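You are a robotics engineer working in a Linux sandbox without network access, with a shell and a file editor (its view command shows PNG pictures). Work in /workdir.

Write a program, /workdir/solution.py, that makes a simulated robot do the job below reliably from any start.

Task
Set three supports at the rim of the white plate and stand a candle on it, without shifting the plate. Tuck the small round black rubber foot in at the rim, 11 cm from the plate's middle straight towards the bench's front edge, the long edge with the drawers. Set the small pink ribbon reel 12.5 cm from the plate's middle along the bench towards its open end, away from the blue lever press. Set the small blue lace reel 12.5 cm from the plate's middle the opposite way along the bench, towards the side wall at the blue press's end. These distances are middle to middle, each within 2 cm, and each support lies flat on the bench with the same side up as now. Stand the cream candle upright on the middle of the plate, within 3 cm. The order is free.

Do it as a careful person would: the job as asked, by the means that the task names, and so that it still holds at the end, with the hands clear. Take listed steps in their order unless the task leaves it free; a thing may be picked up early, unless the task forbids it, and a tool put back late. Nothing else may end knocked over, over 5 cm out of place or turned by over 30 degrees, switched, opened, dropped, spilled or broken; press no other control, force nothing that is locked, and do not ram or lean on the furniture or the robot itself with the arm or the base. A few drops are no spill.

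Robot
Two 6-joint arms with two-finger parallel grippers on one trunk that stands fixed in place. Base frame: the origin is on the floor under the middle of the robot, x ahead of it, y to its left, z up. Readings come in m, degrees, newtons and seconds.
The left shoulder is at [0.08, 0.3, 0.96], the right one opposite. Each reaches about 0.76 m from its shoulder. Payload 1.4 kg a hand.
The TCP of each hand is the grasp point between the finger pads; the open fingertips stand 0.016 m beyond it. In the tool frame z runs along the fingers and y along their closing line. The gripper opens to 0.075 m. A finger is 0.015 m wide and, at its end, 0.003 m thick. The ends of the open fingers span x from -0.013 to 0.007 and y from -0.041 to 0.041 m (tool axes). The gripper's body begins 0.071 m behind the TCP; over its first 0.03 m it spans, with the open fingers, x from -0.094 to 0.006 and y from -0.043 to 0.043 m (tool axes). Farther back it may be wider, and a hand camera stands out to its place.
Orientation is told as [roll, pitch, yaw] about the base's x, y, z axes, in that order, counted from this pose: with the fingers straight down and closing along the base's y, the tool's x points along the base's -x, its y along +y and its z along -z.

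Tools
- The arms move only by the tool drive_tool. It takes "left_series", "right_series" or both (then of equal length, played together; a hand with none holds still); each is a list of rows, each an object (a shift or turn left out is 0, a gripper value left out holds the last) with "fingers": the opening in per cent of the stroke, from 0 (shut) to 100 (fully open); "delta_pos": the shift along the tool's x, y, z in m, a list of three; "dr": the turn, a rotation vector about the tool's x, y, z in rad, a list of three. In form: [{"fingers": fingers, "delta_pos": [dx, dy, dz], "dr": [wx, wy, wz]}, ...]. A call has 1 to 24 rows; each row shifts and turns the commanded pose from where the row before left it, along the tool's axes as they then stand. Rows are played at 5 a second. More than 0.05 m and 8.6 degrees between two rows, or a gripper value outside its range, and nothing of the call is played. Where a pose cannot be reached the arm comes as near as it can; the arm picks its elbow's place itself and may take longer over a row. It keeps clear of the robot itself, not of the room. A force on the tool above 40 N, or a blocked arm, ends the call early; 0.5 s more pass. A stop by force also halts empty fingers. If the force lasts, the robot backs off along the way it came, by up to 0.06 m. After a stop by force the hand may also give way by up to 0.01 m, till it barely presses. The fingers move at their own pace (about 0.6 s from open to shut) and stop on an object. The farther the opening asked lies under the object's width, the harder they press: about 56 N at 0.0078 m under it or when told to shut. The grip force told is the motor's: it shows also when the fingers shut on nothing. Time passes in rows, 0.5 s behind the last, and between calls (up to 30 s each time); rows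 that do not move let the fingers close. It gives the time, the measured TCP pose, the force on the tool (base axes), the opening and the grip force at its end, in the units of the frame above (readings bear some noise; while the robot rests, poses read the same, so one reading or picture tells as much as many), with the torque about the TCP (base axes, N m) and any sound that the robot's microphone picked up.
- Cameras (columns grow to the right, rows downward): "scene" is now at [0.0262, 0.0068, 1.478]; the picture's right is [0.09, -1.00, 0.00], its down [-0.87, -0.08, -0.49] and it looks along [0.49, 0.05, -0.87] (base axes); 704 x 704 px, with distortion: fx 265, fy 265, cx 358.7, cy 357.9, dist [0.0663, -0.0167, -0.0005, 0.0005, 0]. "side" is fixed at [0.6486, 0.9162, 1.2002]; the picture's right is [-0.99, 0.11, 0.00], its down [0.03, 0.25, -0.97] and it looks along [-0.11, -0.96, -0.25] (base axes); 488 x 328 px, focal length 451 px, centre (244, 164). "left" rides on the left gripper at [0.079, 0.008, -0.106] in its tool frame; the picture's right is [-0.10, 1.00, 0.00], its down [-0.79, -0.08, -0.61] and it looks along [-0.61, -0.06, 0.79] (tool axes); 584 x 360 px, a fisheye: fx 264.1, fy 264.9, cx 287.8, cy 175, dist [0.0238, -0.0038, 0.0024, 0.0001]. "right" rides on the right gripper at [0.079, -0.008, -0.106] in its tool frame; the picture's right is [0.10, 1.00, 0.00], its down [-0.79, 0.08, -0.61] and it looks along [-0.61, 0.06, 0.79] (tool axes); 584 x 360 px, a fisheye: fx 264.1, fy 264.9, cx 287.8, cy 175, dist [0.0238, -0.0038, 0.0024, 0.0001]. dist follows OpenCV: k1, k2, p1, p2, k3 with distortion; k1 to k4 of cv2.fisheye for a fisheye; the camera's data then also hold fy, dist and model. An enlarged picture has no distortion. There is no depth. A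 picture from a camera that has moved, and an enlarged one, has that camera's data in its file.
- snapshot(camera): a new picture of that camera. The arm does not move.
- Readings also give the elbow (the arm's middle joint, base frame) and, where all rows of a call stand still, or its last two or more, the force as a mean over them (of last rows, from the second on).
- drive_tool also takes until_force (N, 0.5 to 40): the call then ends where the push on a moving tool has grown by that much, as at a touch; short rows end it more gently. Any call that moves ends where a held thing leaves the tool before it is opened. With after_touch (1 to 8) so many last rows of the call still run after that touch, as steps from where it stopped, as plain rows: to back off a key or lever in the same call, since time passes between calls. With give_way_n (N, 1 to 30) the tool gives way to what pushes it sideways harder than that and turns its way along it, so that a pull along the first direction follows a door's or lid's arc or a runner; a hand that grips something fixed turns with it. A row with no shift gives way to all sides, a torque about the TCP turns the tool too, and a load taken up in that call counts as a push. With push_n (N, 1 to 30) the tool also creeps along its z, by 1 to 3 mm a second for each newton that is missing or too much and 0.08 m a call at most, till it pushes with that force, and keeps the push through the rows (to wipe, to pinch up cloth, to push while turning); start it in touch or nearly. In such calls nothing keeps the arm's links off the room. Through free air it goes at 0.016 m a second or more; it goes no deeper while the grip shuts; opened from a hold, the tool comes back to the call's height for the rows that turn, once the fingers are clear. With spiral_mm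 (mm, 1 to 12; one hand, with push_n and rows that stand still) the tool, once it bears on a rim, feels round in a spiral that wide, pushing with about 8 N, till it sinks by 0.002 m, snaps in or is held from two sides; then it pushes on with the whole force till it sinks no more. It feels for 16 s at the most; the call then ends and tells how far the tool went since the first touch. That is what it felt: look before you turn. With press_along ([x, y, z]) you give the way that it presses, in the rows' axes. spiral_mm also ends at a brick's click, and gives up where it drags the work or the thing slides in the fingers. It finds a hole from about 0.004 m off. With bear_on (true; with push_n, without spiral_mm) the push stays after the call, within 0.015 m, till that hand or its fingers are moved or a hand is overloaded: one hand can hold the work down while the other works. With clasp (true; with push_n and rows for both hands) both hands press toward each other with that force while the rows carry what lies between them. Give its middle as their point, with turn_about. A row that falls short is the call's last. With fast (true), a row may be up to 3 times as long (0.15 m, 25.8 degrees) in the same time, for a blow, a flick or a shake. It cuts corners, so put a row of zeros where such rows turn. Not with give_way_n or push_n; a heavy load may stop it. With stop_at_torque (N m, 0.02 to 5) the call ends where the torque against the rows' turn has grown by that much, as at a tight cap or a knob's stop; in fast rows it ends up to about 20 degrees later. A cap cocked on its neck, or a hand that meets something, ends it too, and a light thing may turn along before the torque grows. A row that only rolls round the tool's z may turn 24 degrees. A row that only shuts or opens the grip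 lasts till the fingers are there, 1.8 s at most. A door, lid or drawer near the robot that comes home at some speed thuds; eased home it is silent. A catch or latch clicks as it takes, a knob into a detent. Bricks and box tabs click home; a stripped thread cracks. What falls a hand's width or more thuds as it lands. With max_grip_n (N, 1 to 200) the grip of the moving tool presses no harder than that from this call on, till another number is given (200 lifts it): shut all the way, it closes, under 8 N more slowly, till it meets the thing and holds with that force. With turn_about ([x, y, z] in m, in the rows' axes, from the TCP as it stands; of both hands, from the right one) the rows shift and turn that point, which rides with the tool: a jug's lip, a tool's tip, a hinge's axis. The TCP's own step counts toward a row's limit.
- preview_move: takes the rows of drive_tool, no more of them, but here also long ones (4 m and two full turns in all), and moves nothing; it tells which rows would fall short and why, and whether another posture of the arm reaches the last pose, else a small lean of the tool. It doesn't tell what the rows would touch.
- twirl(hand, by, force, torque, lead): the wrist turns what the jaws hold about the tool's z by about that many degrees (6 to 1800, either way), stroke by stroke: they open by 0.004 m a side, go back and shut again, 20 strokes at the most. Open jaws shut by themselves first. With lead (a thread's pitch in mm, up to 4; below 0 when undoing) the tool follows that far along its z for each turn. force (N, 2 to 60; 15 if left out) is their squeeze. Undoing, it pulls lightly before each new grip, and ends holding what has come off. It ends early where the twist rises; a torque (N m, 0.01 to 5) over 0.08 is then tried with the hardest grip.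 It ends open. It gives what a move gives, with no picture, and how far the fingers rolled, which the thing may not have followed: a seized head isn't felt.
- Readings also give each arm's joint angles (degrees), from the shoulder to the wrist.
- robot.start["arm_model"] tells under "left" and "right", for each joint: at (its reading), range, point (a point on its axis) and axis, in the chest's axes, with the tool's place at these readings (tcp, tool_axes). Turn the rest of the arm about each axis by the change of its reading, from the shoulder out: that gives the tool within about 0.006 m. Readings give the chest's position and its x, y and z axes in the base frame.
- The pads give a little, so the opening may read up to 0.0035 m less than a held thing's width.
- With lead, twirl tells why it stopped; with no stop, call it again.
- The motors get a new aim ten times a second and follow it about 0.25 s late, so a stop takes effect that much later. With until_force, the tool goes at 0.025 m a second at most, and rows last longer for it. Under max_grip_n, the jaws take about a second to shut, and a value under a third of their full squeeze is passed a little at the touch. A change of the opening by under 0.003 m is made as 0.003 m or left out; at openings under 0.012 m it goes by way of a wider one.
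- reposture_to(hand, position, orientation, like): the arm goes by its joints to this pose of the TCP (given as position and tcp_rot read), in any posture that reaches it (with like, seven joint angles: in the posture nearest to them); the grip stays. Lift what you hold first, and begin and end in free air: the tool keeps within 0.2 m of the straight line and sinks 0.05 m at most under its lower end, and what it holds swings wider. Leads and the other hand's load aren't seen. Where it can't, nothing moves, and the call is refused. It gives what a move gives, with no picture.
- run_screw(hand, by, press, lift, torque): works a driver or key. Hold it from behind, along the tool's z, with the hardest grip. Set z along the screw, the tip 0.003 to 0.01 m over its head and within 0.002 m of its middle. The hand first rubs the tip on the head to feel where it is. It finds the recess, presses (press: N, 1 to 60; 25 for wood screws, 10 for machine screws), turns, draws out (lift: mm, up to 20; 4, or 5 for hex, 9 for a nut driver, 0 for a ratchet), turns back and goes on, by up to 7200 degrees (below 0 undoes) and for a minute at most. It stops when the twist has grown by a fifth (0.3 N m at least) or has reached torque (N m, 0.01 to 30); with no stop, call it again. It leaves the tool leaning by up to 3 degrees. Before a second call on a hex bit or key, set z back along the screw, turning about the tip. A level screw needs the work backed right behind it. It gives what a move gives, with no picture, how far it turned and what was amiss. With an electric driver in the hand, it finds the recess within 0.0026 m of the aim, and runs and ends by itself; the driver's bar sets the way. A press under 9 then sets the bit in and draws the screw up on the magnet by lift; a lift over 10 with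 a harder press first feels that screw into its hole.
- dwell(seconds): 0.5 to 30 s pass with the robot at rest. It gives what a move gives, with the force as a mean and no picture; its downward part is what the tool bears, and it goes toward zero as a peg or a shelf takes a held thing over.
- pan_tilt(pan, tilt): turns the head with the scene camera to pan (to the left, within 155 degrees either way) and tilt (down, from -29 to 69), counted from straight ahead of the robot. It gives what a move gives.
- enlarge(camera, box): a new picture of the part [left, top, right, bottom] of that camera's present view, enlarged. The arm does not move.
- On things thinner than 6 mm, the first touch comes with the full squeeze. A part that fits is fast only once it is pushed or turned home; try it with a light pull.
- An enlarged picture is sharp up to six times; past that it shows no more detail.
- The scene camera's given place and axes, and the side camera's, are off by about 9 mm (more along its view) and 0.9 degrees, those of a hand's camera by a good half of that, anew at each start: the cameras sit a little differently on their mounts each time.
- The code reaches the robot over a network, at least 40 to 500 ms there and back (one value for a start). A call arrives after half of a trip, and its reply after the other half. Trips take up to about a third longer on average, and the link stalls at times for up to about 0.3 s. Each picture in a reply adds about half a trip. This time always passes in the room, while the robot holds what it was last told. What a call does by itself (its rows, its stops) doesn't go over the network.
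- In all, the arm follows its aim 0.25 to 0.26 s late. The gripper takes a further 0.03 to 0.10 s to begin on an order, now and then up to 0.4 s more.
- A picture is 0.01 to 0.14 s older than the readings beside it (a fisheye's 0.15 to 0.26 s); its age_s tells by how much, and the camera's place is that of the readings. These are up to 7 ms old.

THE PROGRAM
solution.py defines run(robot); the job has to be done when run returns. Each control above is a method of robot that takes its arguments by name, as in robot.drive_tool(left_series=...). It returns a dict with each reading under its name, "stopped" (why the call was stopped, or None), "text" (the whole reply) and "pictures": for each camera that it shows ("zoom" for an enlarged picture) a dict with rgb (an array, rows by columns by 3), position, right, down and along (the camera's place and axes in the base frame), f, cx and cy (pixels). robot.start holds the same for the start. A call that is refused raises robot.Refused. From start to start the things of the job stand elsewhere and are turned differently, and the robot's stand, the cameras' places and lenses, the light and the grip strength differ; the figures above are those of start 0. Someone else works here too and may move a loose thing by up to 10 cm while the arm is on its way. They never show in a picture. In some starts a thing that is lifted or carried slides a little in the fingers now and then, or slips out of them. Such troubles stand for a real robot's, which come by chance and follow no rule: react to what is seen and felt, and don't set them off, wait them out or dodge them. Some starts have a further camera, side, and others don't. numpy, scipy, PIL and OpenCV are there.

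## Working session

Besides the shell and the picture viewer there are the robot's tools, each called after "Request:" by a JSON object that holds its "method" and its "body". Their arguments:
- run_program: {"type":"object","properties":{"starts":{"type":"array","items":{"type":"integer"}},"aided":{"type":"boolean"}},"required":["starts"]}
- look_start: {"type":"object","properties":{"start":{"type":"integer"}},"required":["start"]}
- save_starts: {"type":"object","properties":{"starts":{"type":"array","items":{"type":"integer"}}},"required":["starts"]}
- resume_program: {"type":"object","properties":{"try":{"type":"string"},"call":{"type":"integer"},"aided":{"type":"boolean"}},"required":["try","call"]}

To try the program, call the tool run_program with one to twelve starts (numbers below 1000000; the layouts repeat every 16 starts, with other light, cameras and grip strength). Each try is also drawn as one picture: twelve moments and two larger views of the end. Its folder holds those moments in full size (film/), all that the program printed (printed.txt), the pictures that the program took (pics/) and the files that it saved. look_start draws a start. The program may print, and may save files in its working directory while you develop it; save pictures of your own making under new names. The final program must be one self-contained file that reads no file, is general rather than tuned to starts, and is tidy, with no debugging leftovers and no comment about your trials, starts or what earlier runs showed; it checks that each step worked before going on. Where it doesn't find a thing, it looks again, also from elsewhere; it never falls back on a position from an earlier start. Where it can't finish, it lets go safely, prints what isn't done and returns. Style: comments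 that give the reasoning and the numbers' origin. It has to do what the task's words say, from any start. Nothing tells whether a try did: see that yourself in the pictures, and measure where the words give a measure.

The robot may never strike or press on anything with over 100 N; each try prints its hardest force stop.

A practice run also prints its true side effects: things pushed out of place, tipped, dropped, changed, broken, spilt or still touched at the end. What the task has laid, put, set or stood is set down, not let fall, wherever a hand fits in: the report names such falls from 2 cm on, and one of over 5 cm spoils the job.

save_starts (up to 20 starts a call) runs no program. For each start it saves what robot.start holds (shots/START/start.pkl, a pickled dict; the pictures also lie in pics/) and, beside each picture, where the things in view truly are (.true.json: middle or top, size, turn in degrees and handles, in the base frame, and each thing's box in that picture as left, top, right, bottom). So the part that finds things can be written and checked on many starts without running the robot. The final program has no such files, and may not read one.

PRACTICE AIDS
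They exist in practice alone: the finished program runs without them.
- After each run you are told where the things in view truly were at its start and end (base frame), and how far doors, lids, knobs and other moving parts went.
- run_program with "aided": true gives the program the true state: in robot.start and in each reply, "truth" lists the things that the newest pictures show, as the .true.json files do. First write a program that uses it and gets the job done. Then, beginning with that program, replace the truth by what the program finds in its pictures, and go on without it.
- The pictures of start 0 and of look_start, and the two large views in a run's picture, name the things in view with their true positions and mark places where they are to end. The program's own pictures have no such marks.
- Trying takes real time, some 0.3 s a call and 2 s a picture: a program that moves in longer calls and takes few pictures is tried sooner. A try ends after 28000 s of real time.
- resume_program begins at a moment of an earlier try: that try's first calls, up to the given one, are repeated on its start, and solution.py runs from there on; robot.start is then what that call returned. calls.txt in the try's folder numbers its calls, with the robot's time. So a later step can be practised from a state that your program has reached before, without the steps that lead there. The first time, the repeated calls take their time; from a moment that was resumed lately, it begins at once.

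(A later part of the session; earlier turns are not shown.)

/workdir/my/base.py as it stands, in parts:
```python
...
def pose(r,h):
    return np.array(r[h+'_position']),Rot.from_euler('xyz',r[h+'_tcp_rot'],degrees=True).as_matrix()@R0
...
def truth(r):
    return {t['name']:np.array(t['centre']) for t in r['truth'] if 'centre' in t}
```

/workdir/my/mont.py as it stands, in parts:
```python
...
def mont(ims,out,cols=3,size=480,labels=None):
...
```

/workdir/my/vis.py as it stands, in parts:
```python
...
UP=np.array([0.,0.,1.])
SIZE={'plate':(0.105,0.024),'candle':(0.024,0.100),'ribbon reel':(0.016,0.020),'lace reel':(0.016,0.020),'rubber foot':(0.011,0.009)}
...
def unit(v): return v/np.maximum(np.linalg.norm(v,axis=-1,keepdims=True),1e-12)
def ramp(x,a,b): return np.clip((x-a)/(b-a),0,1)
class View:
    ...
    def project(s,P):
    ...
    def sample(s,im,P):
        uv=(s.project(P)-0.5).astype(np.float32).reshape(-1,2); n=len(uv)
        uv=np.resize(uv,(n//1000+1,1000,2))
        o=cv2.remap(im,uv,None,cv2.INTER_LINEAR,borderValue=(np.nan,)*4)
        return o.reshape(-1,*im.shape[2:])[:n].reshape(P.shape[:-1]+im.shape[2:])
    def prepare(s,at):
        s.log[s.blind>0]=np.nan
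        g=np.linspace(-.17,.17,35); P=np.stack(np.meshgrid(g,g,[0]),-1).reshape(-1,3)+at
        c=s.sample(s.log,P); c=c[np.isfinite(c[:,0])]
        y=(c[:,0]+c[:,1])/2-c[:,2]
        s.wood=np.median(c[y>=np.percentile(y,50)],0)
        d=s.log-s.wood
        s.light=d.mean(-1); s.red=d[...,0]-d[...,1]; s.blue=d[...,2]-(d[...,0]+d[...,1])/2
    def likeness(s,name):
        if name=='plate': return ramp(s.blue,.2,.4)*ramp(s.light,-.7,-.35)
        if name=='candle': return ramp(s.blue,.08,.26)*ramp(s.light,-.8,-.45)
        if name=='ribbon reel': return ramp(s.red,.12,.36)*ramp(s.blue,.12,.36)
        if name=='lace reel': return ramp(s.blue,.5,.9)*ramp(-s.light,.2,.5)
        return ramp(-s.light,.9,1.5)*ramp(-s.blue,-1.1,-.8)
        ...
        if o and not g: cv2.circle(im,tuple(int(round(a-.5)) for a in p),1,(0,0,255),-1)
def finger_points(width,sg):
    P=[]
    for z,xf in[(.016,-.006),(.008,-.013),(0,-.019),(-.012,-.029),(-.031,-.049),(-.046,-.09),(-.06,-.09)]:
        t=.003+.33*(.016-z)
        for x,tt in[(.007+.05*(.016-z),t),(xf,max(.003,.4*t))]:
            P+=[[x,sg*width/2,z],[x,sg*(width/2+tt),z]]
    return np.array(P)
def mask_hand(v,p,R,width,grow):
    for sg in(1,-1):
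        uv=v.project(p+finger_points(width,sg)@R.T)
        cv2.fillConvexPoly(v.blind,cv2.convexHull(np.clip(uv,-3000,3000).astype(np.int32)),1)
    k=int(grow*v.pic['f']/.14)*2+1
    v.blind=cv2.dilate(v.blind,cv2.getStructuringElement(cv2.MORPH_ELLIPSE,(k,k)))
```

View /workdir/my/m.png

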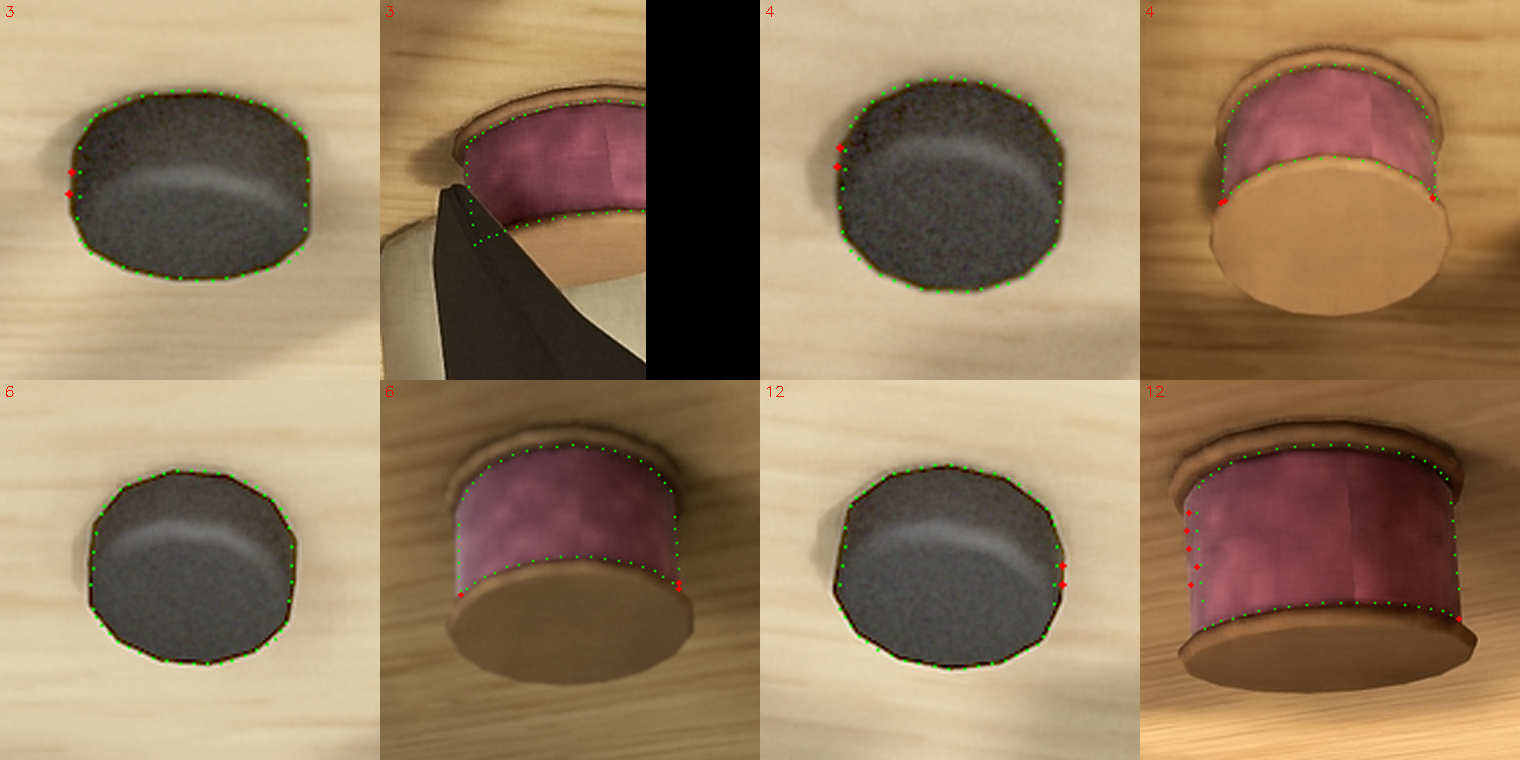

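```bash
cd /workdir; python3 - <<'E'
s=open('my/vis.py').read()
a=s.index("    def likeness"); b=s.index("def finger_points")
new='''        q=np.exp(d); s.colour=np.dstack([.5*q.mean(-1),q[...,0]-q[...,1],q[...,2]-(q[...,0]+q[...,1])/2])
    def likeness(s,name):
        if name=='plate': return ramp(s.blue,.13,.27)*ramp(s.light,-.8,-.45)
        if name=='candle': return ramp(s.blue,.04,.18)*ramp(s.light,-.8,-.45)
        if name=='ribbon reel': return ramp(s.red,.05,.17)*ramp(s.blue,.1,.24)
        if name=='lace reel': return ramp(s.blue,.4,.7)*ramp(-s.red,.05,.2)
        return ramp(-s.light,.8,1.25)*ramp(-s.blue,-1.0,-.7)
# r_lo,z_lo,r_side,r_hi,z_hi
SHAPE={'plate':[.105,.022,0,.105,.0235],'candle':[.0235,.001,.0238,.023,.099],'reel':[.0144,.002,.0144,.0157,.018],'rubber foot':[.0103,.0006,.0108,.0103,.0084]}
def outline(name,base,axis,eye,n=14):
    r0,z0,w,r1,z1=SHAPE['reel' if 'reel' in name else name]; base=np.asarray(base)[...,None,:]
    to=eye-base; rise=(to@axis)[...,None]; to=to-rise*axis
    far=np.linalg.norm(to,axis=-1,keepdims=True); to=to/far; side=np.cross(axis,to)
    t=np.linspace(-1,1,2*n if name=='plate' else n)[:,None]; P=[];T=[]
    def arc(rad,z,ang,sense):
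        P.append(base+rad*(np.cos(ang)*to+np.sin(ang)*side)+z*axis)
        T.append(sense*(np.cos(ang)*side-np.sin(ang)*to))
    edge=np.arccos(np.minimum(r0/far,.95))
    if name=='plate':
        arc(r0,z0,t*edge*.96,1); arc(r1,z1,np.pi+t*(np.pi-edge)*.96,1)
    else:
        arc(r0,z0,t*edge*.8,1)
        if 'reel' in name: arc(r1,z1,t*edge*.65,-1)
        else:
            above=rise>z1
            arc(r1,z1,np.where(above,np.pi+t*(np.pi-edge)*.85,t*edge*.8),np.where(above,1,-1))
        k=int(n*SIDE[name]+.5); z=z0+(z1-z0)*np.linspace(.1,.6 if 'reel' in name else .9,k)[:,None]
        for sg in(1,-1):
            P.append(base+w*(np.cos(edge)*to+sg*np.sin(edge)*side)+z*axis)
            T.append(np.broadcast_to(sg*axis,P[-1].shape))
    P=np.concatenate(P,-2);T=np.concatenate(T,-2)
    return P,unit(np.cross(T,eye-P))
SIDE={'candle':1.5,'ribbon reel':.4,'lace reel':.4,'rubber foot':.25}
DEPTH={'plate':.004,'candle':.005,'ribbon reel':.0025,'lace reel':.0025,'rubber foot':.003}
def match(v,like,name,bases,axis,d=None):
    P,M=outline(name,bases,axis,v.origin,7); d=d or DEPTH[name]
    i,o=v.sample(like,P-d*M),v.sample(like,P+d*M)
    c=i*(1-o)-.5*(1-i); ok=np.isfinite(c)
    return np.nansum(c,-1)/np.maximum(ok.sum(-1),.6*c.shape[-1])
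def search(v,like,name,centre,span,zspan,axis=UP):
    st=DEPTH[name]; g=np.arange(-span,span+1e-6,st*1.3); gz=np.arange(-zspan,zspan+1e-6,st)
    B=np.stack(np.meshgrid(g,g,gz),-1).reshape(-1,3)+centre
    r,h=SIZE[name]; C=B+axis*h*.45+(name!='plate')*r*.9*unit((v.origin-B)*[1,1,0])
    if name!='plate': B=B[v.sample(like,C)>.3]
    if not len(B): return centre,-1
    sc=np.concatenate([match(v,like,name,B[i:i+4000],axis) for i in range(0,len(B),4000)])
    i=np.argmax(sc); return B[i],sc[i]
def edges(v,like,name,base,axis,reach):
    P,M=outline(name,base,axis,v.origin,20)
    px=np.linalg.norm(P-v.origin,axis=-1,keepdims=True)/v.pic['f']
    n=int(max(reach/px.mean(),2)*2)+6
    s=np.arange(-n,n+1)*.5*px
    Q=P[:,None]+s[...,None]*M[:,None]
    c=v.sample(v.colour,Q); l=v.sample(like,Q)
    jump=np.linalg.norm(c[:,8:-4]-c[:,4:-8],axis=-1)
    ins=l[:,:-12]; out=l[:,12:]
    g=np.nan_to_num(jump*(.15+ins)*(1.3-out))*np.exp(-.7*np.linspace(-1,1,jump.shape[1])**2)
    k=np.argmax(g,1); i=np.arange(len(k)); strength=g[i,k]
    for _ in range(3):
        k=np.clip(k,1,g.shape[1]-2); a,b,d=(jump[i,k+j] for j in(-1,0,1))
        off=np.nan_to_num(np.clip((a-d)/np.minimum(2*(a-2*b+d),-1e-6),-1,1)); at=k+off
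        k=np.rint(at).astype(int)
    ok=np.isfinite(l[i,k]+l[i,k+12]+l[:,n])
    w=np.where(ok,ramp(strength,.008,.04),0)
    return P,M,(at+6-n)*.5*px[:,0],w,px[:,0],ok
def fit(v,like,name,base,axis=UP,lean=.07,shift=.03):
    b0,a0=np.array(base,float),np.array(axis,float); base,axis=b0.copy(),a0.copy()
    for reach in (2,1.5,1,.7,.4,.4):
        reach*=DEPTH[name]
        P,M,s,w,px,ok=edges(v,like,name,base,axis,reach)
        J=np.c_[M,np.cross(P-base,M)]; x=np.zeros(6)
        pw=1/np.r_[np.broadcast_to(shift,3),lean,lean,lean]**2; x0=np.r_[b0-base,np.cross(axis,a0)]
        sig=np.hypot(.7*px,.0004)
        for it in range(8):
            e=s-J@x; W=w/sig**2/(1+(e/np.maximum(1.5*sig,reach*.7**it))**2)/3
            H=J.T@(W[:,None]*J)+np.diag(pw)
            x=np.linalg.solve(H,J.T@(W*s)+pw*x0)
        base=base+x[:3]; axis=Rot.from_rotvec(x[3:]).apply(axis)
    good=(w>.5)&(abs(s-J@x)<2*sig)
    return dict(base=base,axis=axis,good=good.sum()/max(ok.sum(),1),seen=ok.mean(),cov=np.linalg.inv(H),E=P+s[:,None]*M,inl=good,ok=ok,sig=sig)
def draw(v,im,name,f,col=(0,255,0)):
    P,_=outline(name,f['base'],f['axis'],v.origin,20)
    for p in v.project(P): cv2.circle(im,tuple(int(round(a-.5)) for a in np.clip(p,-9e3,9e3)),0,col,1)
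    for p,g,o in zip(v.project(f['E']),f['inl'],f['ok']):
        if o and not g: cv2.circle(im,tuple(int(round(a-.5)) for a in p),1,(0,0,255),-1)
'''
open('my/vis.py','w').write(s[:a]+new+s[b:])
E
cat > my/bundle.py <<'E'
import sys,time,warnings; sys.path.insert(0,'my'); warnings.simplefilter('ignore')
from base import *; from vis import *; import vis
from scipy.optimize import least_squares
np.set_printoptions(suppress=True,linewidth=200,precision=1)
poses={}
for s in '1,3,4,6,12,13'.split(','):
    log=pickle.load(open(f'runs/004_start{s}/log.pkl','rb')); T={}
    for tag,k,r in log:
        if 'left_position' in r: last=r
        if 'truth' in r: T.update(truth(r))
        if not('pick' in tag or 'place' in tag): continue
        h=k['camera']; pic=list(r['pictures'].values())[0]
        v=View(pic); p,R=pose(last,h); mask_hand(v,p,R,last[h+'_width'],.006)
        try: v.prepare(p*[1,1,0]+[0,0,.86])
        except: continue
        e=poses.setdefault((s,tag.removesuffix(' z')),dict(p=p,R=R,h=h,eye=v.origin,obs=[],j=last[h+'_joint angles']))
        for name in SIZE:
            at=T[name]*[1,1,0]+[0,0,.86]
            if np.linalg.norm(at-v.origin)>(.42 if name in('plate','candle') else .3) or not np.isfinite(v.sample(v.light,at[None]+[0,0,.01])[0]) and name!='plate': continue
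            like=v.likeness(name); b,sc=search(v,like,name,at,.03,.02)
            if sc<.3: continue
            f=fit(v,like,name,b)
            if f['good']>.75 and f['seen']>.4: e['obs'].append((name,at,f,tag.endswith('z')))
poses={k:e for k,e in poses.items() if len({o[0] for o in e['obs']})>=2 and any(o[0]=='plate' for o in e['obs'])}
pickle.dump(poses,open('my/poses.pkl','wb'))
def res(e,x):
    Rw=Rot.from_rotvec(x[3:]); out=[]
    for name,at,f,z in e['obs']:
        base=e['p']+Rw.inv().apply(at-e['p']-x[:3]); axis=Rw.inv().apply(UP)
        P,M=outline(name,base,axis,e['eye'],20)
        out.append((((f['E']-P)*M).sum(1)/f['sig'])[f['inl']])
    return np.concatenate(out)
S0={k:np.array(v) for k,v in SHAPE.items()}; keys=['candle','reel','rubber foot','plate']
X={k:np.zeros(6) for k in poses}
def setshape(d):
    for i,k in enumerate(keys): SHAPE[k]=S0[k]+d[5*i:5*i+5]
d=np.zeros(20); pri=np.r_[[.001]*15,.0003,.001,.001,.0003,.0005]
for it in range(4):
    A=np.diag(1/pri**2); g=-d/pri**2
    for k,e in poses.items():
        setshape(d); o=least_squares(lambda x:res(e,x),X[k],loss='soft_l1',x_scale=[.001]*3+[.01]*3); X[k]=o.x
        r0=res(e,o.x); Jx=np.array([(res(e,o.x+np.eye(6)[i]*1e-5)-r0)/1e-5 for i in range(6)]).T
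        Js=[]
        for i in range(20): setshape(d+np.eye(20)[i]*1e-5); Js.append((res(e,o.x)-r0)/1e-5)
        Js=np.array(Js).T; w=1/np.sqrt(1+r0**2); Js=Js*w[:,None]; Jx=Jx*w[:,None]; Js-=Jx@np.linalg.lstsq(Jx,Js,rcond=None)[0]
        A+=Js.T@Js; g-=Js.T@(r0*w)
    d+=np.linalg.solve(A,g)
setshape(d)
for k in keys: print(k,np.round(SHAPE[k]*1000,2).tolist())
for k,e in poses.items():
    hd=unit(e['R'][:,1]*[1,1,0]); w=np.degrees(X[k][3:])
    print(f'{k[0]:2s} {k[1]:20s} t',X[k][:3]*1000,'pitch,roll,yaw',np.array([w@hd,w@np.cross(hd,UP),w[2]]),'tool',e['R'].T@w,f'rms {np.std(res(e,X[k])):.2f}',len(e['obs']))
E
time python3 my/bundle.py
```

```text
candle [23.18, 2.57, 23.92, 22.76, 100.57]
reel [14.11, 3.42, 14.42, 15.24, 18.8]
rubber foot [10.24, 1.42, 10.75, 10.27, 9.01]
plate [104.62, 20.89, 0.0, 104.52, 22.08]
1  lace reel pick0      t [ 6.1 -4.5  6.3] pitch,roll,yaw [-2.   2.5  1.2] tool [-2.7 -2.   0.2] rms 0.28 5
1  lace reel pick1      t [ 5.7 -3.4  6.7] pitch,roll,yaw [-2.1  2.4  1.4] tool [-2.7 -2.1  0.1] rms 0.25 5
1  rubber foot pick0    t [ 6.9 -3.4  3.8] pitch,roll,yaw [-1.8  2.9  1.1] tool [-3.1 -1.8  0.1] rms 0.30 5
1  rubber foot pick1    t [ 6.5 -3.6  4.9] pitch,roll,yaw [-1.8  2.7  1.3] tool [-3.  -1.8 -0. ] rms 0.31 5
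1  candle pick1         t [-9.2 -4.3 -3.1] pitch,roll,yaw [ 3.3 -3.   3.1] tool [-0.5  3.3 -4.3] rms 0.49 4
3  lace reel pick0      t [ 2.3 -4.8 -2.8] pitch,roll,yaw [ 2.9  2.4 -1.6] tool [-0.1  2.9  2.9] rms 0.40 4
3  lace reel pick1      t [ 1.4 -1.9 -3. ] pitch,roll,yaw [ 2.6  1.6 -4.2] tool [2.4 2.6 3.8] rms 1.78 3
4  lace reel pick0      t [ 5.5  1.  -1.9] pitch,roll,yaw [-0.1 -0.9  1.4] tool [ 0.2 -0.1 -1.7] rms 0.34 3
4  lace reel pick1      t [ 5.7  0.9 -2.3] pitch,roll,yaw [-0.1 -0.6  1.3] tool [ 0.  -0.1 -1.4] rms 0.29 3
4  rubber foot pick0    t [ 5.4  2.2 -2.1] pitch,roll,yaw [ 0.4 -0.7  1.7] tool [-0.1  0.4 -1.8] rms 0.30 3
4  rubber foot pick1    t [ 5.6  1.9 -1.6] pitch,roll,yaw [ 0.4 -0.7  1.7] tool [-0.2  0.4 -1.8] rms 0.33 3
6  lace reel pick1      t [-6.4  0.7  3.6] pitch,roll,yaw [ 2.1 -0.9 -1.7] tool [1.6 2.1 1.1] rms 0.27 5
6  rubber foot pick0    t [-5.9  4.5  3.5] pitch,roll,yaw [ 2.4 -1.  -1.3] tool [1.5 2.4 0.8] rms 0.31 3
6  rubber foot pick1    t [-4.8  4.7  4.7] pitch,roll,yaw [ 2.4 -1.  -1.3] tool [1.5 2.4 0.7] rms 0.55 3
12 lace reel pick0      t [ 0.2  2.  -5.9] pitch,roll,yaw [ 1.4 -0.5 -3.5] tool [2.6 1.4 2.5] rms 0.24 4
12 lace reel pick1      t [ 0.5  2.4 -5.6] pitch,roll,yaw [ 1.4 -0.5 -3.7] tool [2.7 1.4 2.6] rms 0.35 4
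12 rubber foot pick0    t [-1.5  4.8 -5.9] pitch,roll,yaw [ 1.3 -1.5 -2.7] tool [2.5 1.3 1.8] rms 0.26 3
12 rubber foot pick1    t [-1.1  5.1 -6.2] pitch,roll,yaw [ 1.2 -1.4 -2.7] tool [2.4 1.2 1.8] rms 0.25 3
12 ribbon reel pick0    t [15.3  7.8 -5.4] pitch,roll,yaw [ 2.5 -0.4  2.6] tool [-1.8  2.5 -1.9] rms 3.25 3
13 lace reel pick0      t [  1.2   1.4 -18.6] pitch,roll,yaw [ 0.6 -2.2 -9.8] tool [7.3 0.6 6.9] rms 7.72 4
real	0m12.003s
user	0m11.748s
sys	0m0.252s
```

```bash
cd /workdir; cat > my/tips.py <<'E'
import sys,time,warnings; sys.path.insert(0,'my'); warnings.simplefilter('ignore')
from base import *; from vis import *; from mont import mont
from scipy.optimize import least_squares
np.set_printoptions(suppress=True,linewidth=200,precision=1)
TIP=np.array([.005,.0015,.016])
def tips(pic,p,R,width):
    v=View(pic); grey=cv2.GaussianBlur(pic['rgb'].astype(np.float32).mean(-1),(0,0),.6)
    pts=[];uv=[];crops=[]
    for sg in(-1,1):
        P=p+R@(TIP*[1,sg,1]+[0,sg*width/2,0]); u0,v0=v.project(P); mm=pic['f']/np.linalg.norm(P-v.origin)/1000
        r=int(14*mm); a,b=int(u0)-r,int(v0)-r
        if a<0 or b<0: return
        w=grey[b:b+2*r,a:a+2*r]
        if w.shape!=(2*r,2*r): return
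        w=cv2.resize(w,None,fx=4,fy=4,interpolation=cv2.INTER_CUBIC)
        dark,back=np.percentile(w[-8:],8),np.median(w)
        if back<2.2*dark: return
        n,lab=cv2.connectedComponents((w<.6*dark+.4*back).astype(np.uint8))
        k=np.argmax(np.bincount(lab[-1],minlength=2)[1:])+1
        ys,xs=np.nonzero(lab==k); top=ys<ys.min()+4*mm*1.0
        if ys.min()==0: return
        uv.append([a+(xs[top].mean()+.5)/4,b+(ys[top].mean()+.5)/4]); pts.append(P)
        im=cv2.resize(pic['rgb'][b:b+2*r,a:a+2*r,::-1],(160,160)); cv2.circle(im,(int((uv[-1][0]-a)*80/r),int((uv[-1][1]-b)*80/r)),2,(0,0,255),-1); crops.append(im)
    o=least_squares(lambda d:(v.project(np.array(pts)-R@d)-uv).ravel(),np.zeros(3),x_scale=.001)
    return o.x,np.abs(o.fun).max()/mm,crops
D=[];ims=[]
for s in range(16):
    st=pickle.load(open(f'shots/{s}/start.pkl','rb'))
    for h in('left','right'):
        o=tips(st['pictures'][h],*pose(st,h),st[h+'_width'])
        if o: D.append(o[0]); print(s,h,o[0]*1000,round(o[1],1),end=' | ')
print('\nmedian',np.median(D,0)*1000,'mean',np.mean(D,0)*1000,np.std(D,0)*1000)
for s in '1,3,4,6,12,13'.split(','):
    log=pickle.load(open(f'runs/004_start{s}/log.pkl','rb')); out={'left':[],'right':[]}
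    for tag,k,r in log:
        if 'left_position' in r: last=r
        if not(('pick' in tag or 'place' in tag) and tag.endswith('z')): continue
        h=k['camera']; o=tips(list(r['pictures'].values())[0],*pose(last,h),last[h+'_width'])
        if o: out[h].append(str(np.r_[o[0]*1000,o[1]]))
        if o and tag.endswith('reel pick1 z'): ims+=o[2]
    for h in out: print(s,h,*out[h])
mont(ims,'my/m.png',10,160)
E
python3 my/tips.py
```

```text
0 left [ 3.4 -5.6  0.2] 0.4 | 0 right [-2.   2.3  6.8] 0.1 | 1 left [ 1.6 -4.7 -8.4] 0.2 | 2 left [-1.7  3.4  8. ] 0.3 | 2 right [  9.1  -2.2 -16.1] 1.6 | 3 left [-2.3 -5.2  4.8] 0.3 | 3 right [-4.6 -0.1  0.9] 0.2 | 4 left [-0.2 -2.  -0.3] 0.4 | 4 right [-5.4  1.1  7.7] 0.3 | 5 left [-3.8  2.7  6.5] 0.2 | 5 right [-6.6 -1.5  7.1] 0.3 | 6 left [-0.1  1.7  0.5] 0.0 | 6 right [ 1.6 -0.1 -5.7] 0.1 | 7 left [ 6.3  2.6 -3.6] 0.1 | 7 right [ 4.4 -2.5 -2. ] 0.0 | 8 left [ 1.9  1.6 -2.6] 0.1 | 8 right [ 2.   0.5 -5.9] 0.3 | 9 left [ 3.6 -1.1 -0.1] 0.5 | 9 right [-8.4  3.6 10. ] 0.1 | 10 left [-3.8 -5.2  6.2] 0.0 | 10 right [-4.8  1.6  8. ] 0.1 | 11 left [-9.  -0.3 19.6] 2.0 | 11 right [-0.5 -2.9 10.9] 0.1 | 12 left [-9.6  8.1  9.9] 0.3 | 13 left [ 6.  -0.3  0.5] 0.1 | 13 right [-0.1 -8.4  6.1] 0.1 | 14 left [-6.2  2.1  5.5] 0.2 | 14 right [-2.7 -3.9  0.7] 0.4 | 15 left [-5.1 -5.   7.1] 0.1 | 15 right [-4.5  0.5  9.3] 0.0 | 
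median [-1.9 -0.2  5.1] mean [-1.4 -0.6  3.1] [4.7 3.4 6.9]
1 left [ 1.1 -4.7 -8.3  0.2] [ 1.1 -4.6 -8.3  0.2] [ 1.9 -4.9 -8.1  0.2] [ 2.4 -4.6 -7.6  0.1]
1 right [-8.5 -3.6  3.9  0.1] [-9.7 -3.2  3.3  0. ] [-8.6 -3.7  4.2  0. ] [-9.4 -3.2  3.3  0. ] [-10.   -3.9   3.8   0. ]
3 left [-2.8 -5.1  4.5  0.3] [-6.2 -6.9 10.1  0.2] [-2.2 -5.5  5.2  0.2]
3 right [-5.1 -0.1  0.7  0.1] [-5.4 -0.1  1.   0.1] [-5.2 -0.2  0.8  0. ] [-5.5  0.1  1.9  0.1]
4 left [ 0.  -1.8 -0.1  0.4] [-0.7 -1.5 -0.2  0.5] [-6.8 -4.9  7.   1.4] [-0.1 -1.7 -0.   0.4] [ 18.8  -7.  -37.3   3. ]
4 right [-13.1   5.4  18.6   0.5] [-6.1  1.4  7.8  0.2] [-6.1  1.1  7.5  0.1] [-6.2  1.5  7.8  0.1] [-5.7  0.9  7.9  0.1]
6 left [-6.6  3.5 10.9  0.4] [-0.1  1.6  1.1  0.2] [0.4 1.  1.1 0.1]
6 right [ 1.5  0.  -5.8  0.2] [ 1.  -0.2 -5.8  0.3] [ 0.9  0.1 -5.8  0.2] [-0.2  0.1 -6.5  0.3] [  50.7    6.  -102.     3.9]
12 left [ 15.7  -2.6 -28.2   3.4] [-9.3  7.6  8.8  0.6] [-9.5  7.5  9.   0.5] [-9.5  7.5  8.2  0.6] [-13.5   7.2   9.6   0.3]
12 right [1.2 1.9 5.9 0.1] [0.4 1.5 5.9 0.1] [-11.7  -2.5  20.    3.7] [1.3 2.1 5.5 0.2] [ 36.    8.1 -58.8   3.9]
13 left [ 5.9 -0.3  0.8  0.1] [5.4 0.2 1.1 0.2] [ 5.5 -0.3  1.1  0.1] [ 3.5 -1.5 -7.2  7.1] [ 5.3 -0.2  1.3  0.1]
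13 right [  1.1 -10.9  -0.5   2.7] [-1.9 -9.6  6.   2.1] [-8.   2.9 26.9  3.8]
```

View /workdir/my/m.png

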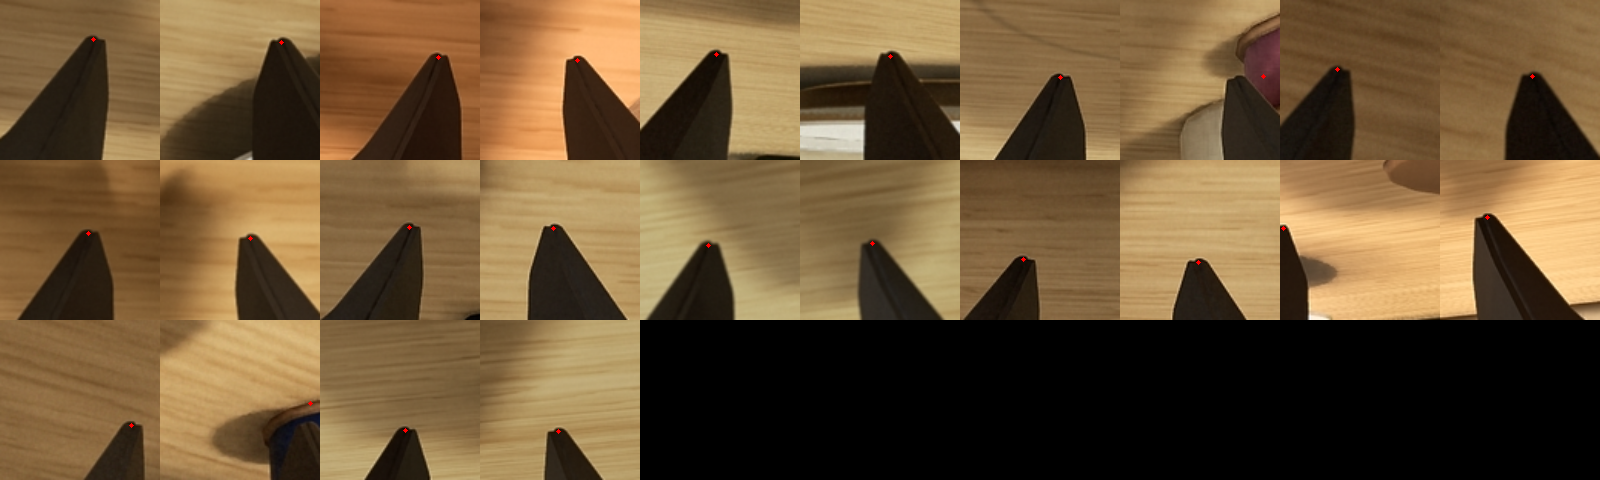

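```bash
cd /workdir; ls; ls my runs; cat my/base.py; cat my/reach.py
```

```text
my
pics
runs
shots
solution.py
start0
my:
base.py
bundle.py
e1.py
e2.py
e3.py
hands.png
m.png
mont.py
poses.pkl
reach.py
shape.py
sheet0.png
sheet1.png
sheet2.png
sheet3.png
show.py
t1.py
t2.py
tips.py
vis.py

runs:
002_start0
003_start0
004_start1
004_start12
004_start13
004_start3
004_start4
004_start6
import numpy as np, cv2, pickle
from scipy.spatial.transform import Rotation as Rot
R0=np.diag([-1.,1,-1])
def rot(head,tilt):
    h,t=np.radians(head),np.radians(tilt)
    f=np.array([np.cos(h),np.sin(h),0]);u=np.array([0,0,1.])
    z=f*np.sin(t)-u*np.cos(t); x=-f*np.cos(t)-u*np.sin(t)
    return np.c_[x,np.cross(z,x),z]
def pose(r,h):
    return np.array(r[h+'_position']),Rot.from_euler('xyz',r[h+'_tcp_rot'],degrees=True).as_matrix()@R0
class X:
    def __init__(s,robot):
        s.robot=robot; s.last=robot.start; s.log=[('start',{},robot.start)]
        s.cmd={h:pose(s.last,h) for h in('left','right')}
    def call(s,name,tag=None,**k):
        r=getattr(s.robot,name)(**k)
        s.log.append((tag or name,{a:b for a,b in k.items() if 'series' not in a},r))
        if 'left_position' in r: s.last=r
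        return r
    def save(s):
        pickle.dump(s.log,open('log.pkl','wb'))
    def rows(s,h,p,R,n):
        p0,Ra=s.cmd[h]; w=Rot.from_matrix(Ra.T@R).as_rotvec()/n; out=[]
        for i in range(n):
            out.append({'delta_pos':list(map(float,Ra.T@(p-p0)/n)),'dr':list(map(float,w))})
            Ra=Ra@Rot.from_rotvec(w).as_matrix()
        s.cmd[h]=(np.array(p),R); return out
    def go(s,step=0.03,fingers=None,tag=None,**t):
        extra={k:t.pop(k) for k in list(t) if k not in('left','right')}
        n=1
        for h,(p,R) in t.items():
            s.cmd[h]=pose(s.last,h)
            p0,Ra=s.cmd[h]
            n=max(n,int(np.ceil(np.linalg.norm(np.array(p)-p0)/step)),int(np.ceil(np.degrees(Rot.from_matrix(Ra.T@R).magnitude())/6)))
        ser={h+'_series':s.rows(h,np.array(p),R,n) for h,(p,R) in t.items()}
        if fingers is not None:
            for v in ser.values(): v[0]['fingers']=fingers
        for i in range(0,n,24):
            r=s.call('drive_tool',tag,**{k:v[i:i+24] for k,v in ser.items()},**extra)
        for h in t:
            p,R=pose(r,h); pc,Rc=s.cmd[h]
            print(f"{r['clock']:.1f}",tag or '',h,'cmd',pc.round(4),'err mm',((p-pc)*1000).round(1),'deg',np.degrees(Rot.from_matrix(R@Rc.T).as_rotvec()).round(1),'F',r[h+'_wrist_force'],'w',r[h+'_width'],(r['stopped'] or '')[:40],[l[:150] for l in r['text'].split('\n') if 'reach' in l])
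        return r
def project(c,P):
    P=np.atleast_2d(P)-c['position']
    x,y,z=P@np.array(c['right']),P@np.array(c['down']),P@np.array(c['along'])
    m=c.get('model'); d=c.get('dist')
    if m=='fisheye':
        r=np.hypot(x,y)+1e-12; t=np.arctan2(r,z); td=t*(1+d[0]*t**2+d[1]*t**4+d[2]*t**6+d[3]*t**8); u,v=x/r*td,y/r*td
    else:
        u,v=x/z,y/z
        if m=='radial':
            r2=u*u+v*v; k=1+d[0]*r2+d[1]*r2**2+d[4]*r2**3
            u,v=u*k+2*d[2]*u*v+d[3]*(r2+2*u*u),v*k+d[2]*(r2+2*v*v)+2*d[3]*u*v
    return np.c_[c['cx']+c['f']*u,c['cy']+c.get('fy',c['f'])*v]

def truth(r):
    return {t['name']:np.array(t['centre']) for t in r['truth'] if 'centre' in t}
import numpy as np, json, glob, pickle
def rot(head,tilt):
    h,t=np.radians(head),np.radians(tilt)
    f=np.array([np.cos(h),np.sin(h),0]);u=np.array([0,0,1.])
    z=f*np.sin(t)-u*np.cos(t); x=-f*np.cos(t)-u*np.sin(t)
    return np.c_[x,np.cross(z,x),z]
def ext(side,p,R):
    b=np.array([0.06,0.3*side,0.96])
    W=p-0.1665*R[:,2]-0.0441*R[:,0]
    d=W-b; a=np.array([d[0],d[1],0]);a/=np.linalg.norm(a)
    n=np.array([-a[1],a[0],0])
    z0=R[:,2]-n*(R[:,2]@n); z0/=np.linalg.norm(z0)
    J=W-0.074*z0
    return np.linalg.norm(J-b-0.02*a)
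if __name__=='__main__':
  for s in range(16):
    d={}
    for f in glob.glob(f'shots/{s}/pics/*.true.json'):
        for t in json.load(open(f))['things']: d.setdefault(t['name'],t)
    P=np.array(d['plate']['centre'])
    out=[]
    for nm,side,off,z in [('rib',1,(0,.13),.882),('lace',-1,(0,-.13),.882),('foot',-1,(-.115,0),.877),('footL',1,(-.115,0),.877),('candle',1,(0,0),.95),('candleR',-1,(0,0),.95)]:
        g=np.array([P[0]+off[0],P[1]+off[1],z]); v=g[:2]-[0.06,0.3*side]
        head=np.degrees(np.arctan2(v[1],v[0])); D=np.linalg.norm(v)
        g[:2]-=v/D*0.008
        tm=next((t for t in range(0,91) if ext(side,g,rot(head,t))<0.511),99)
        out.append(f'{nm} D={D:.3f} h={head:4.0f} t={tm:2d}')
    print(s,' | '.join(out))
```

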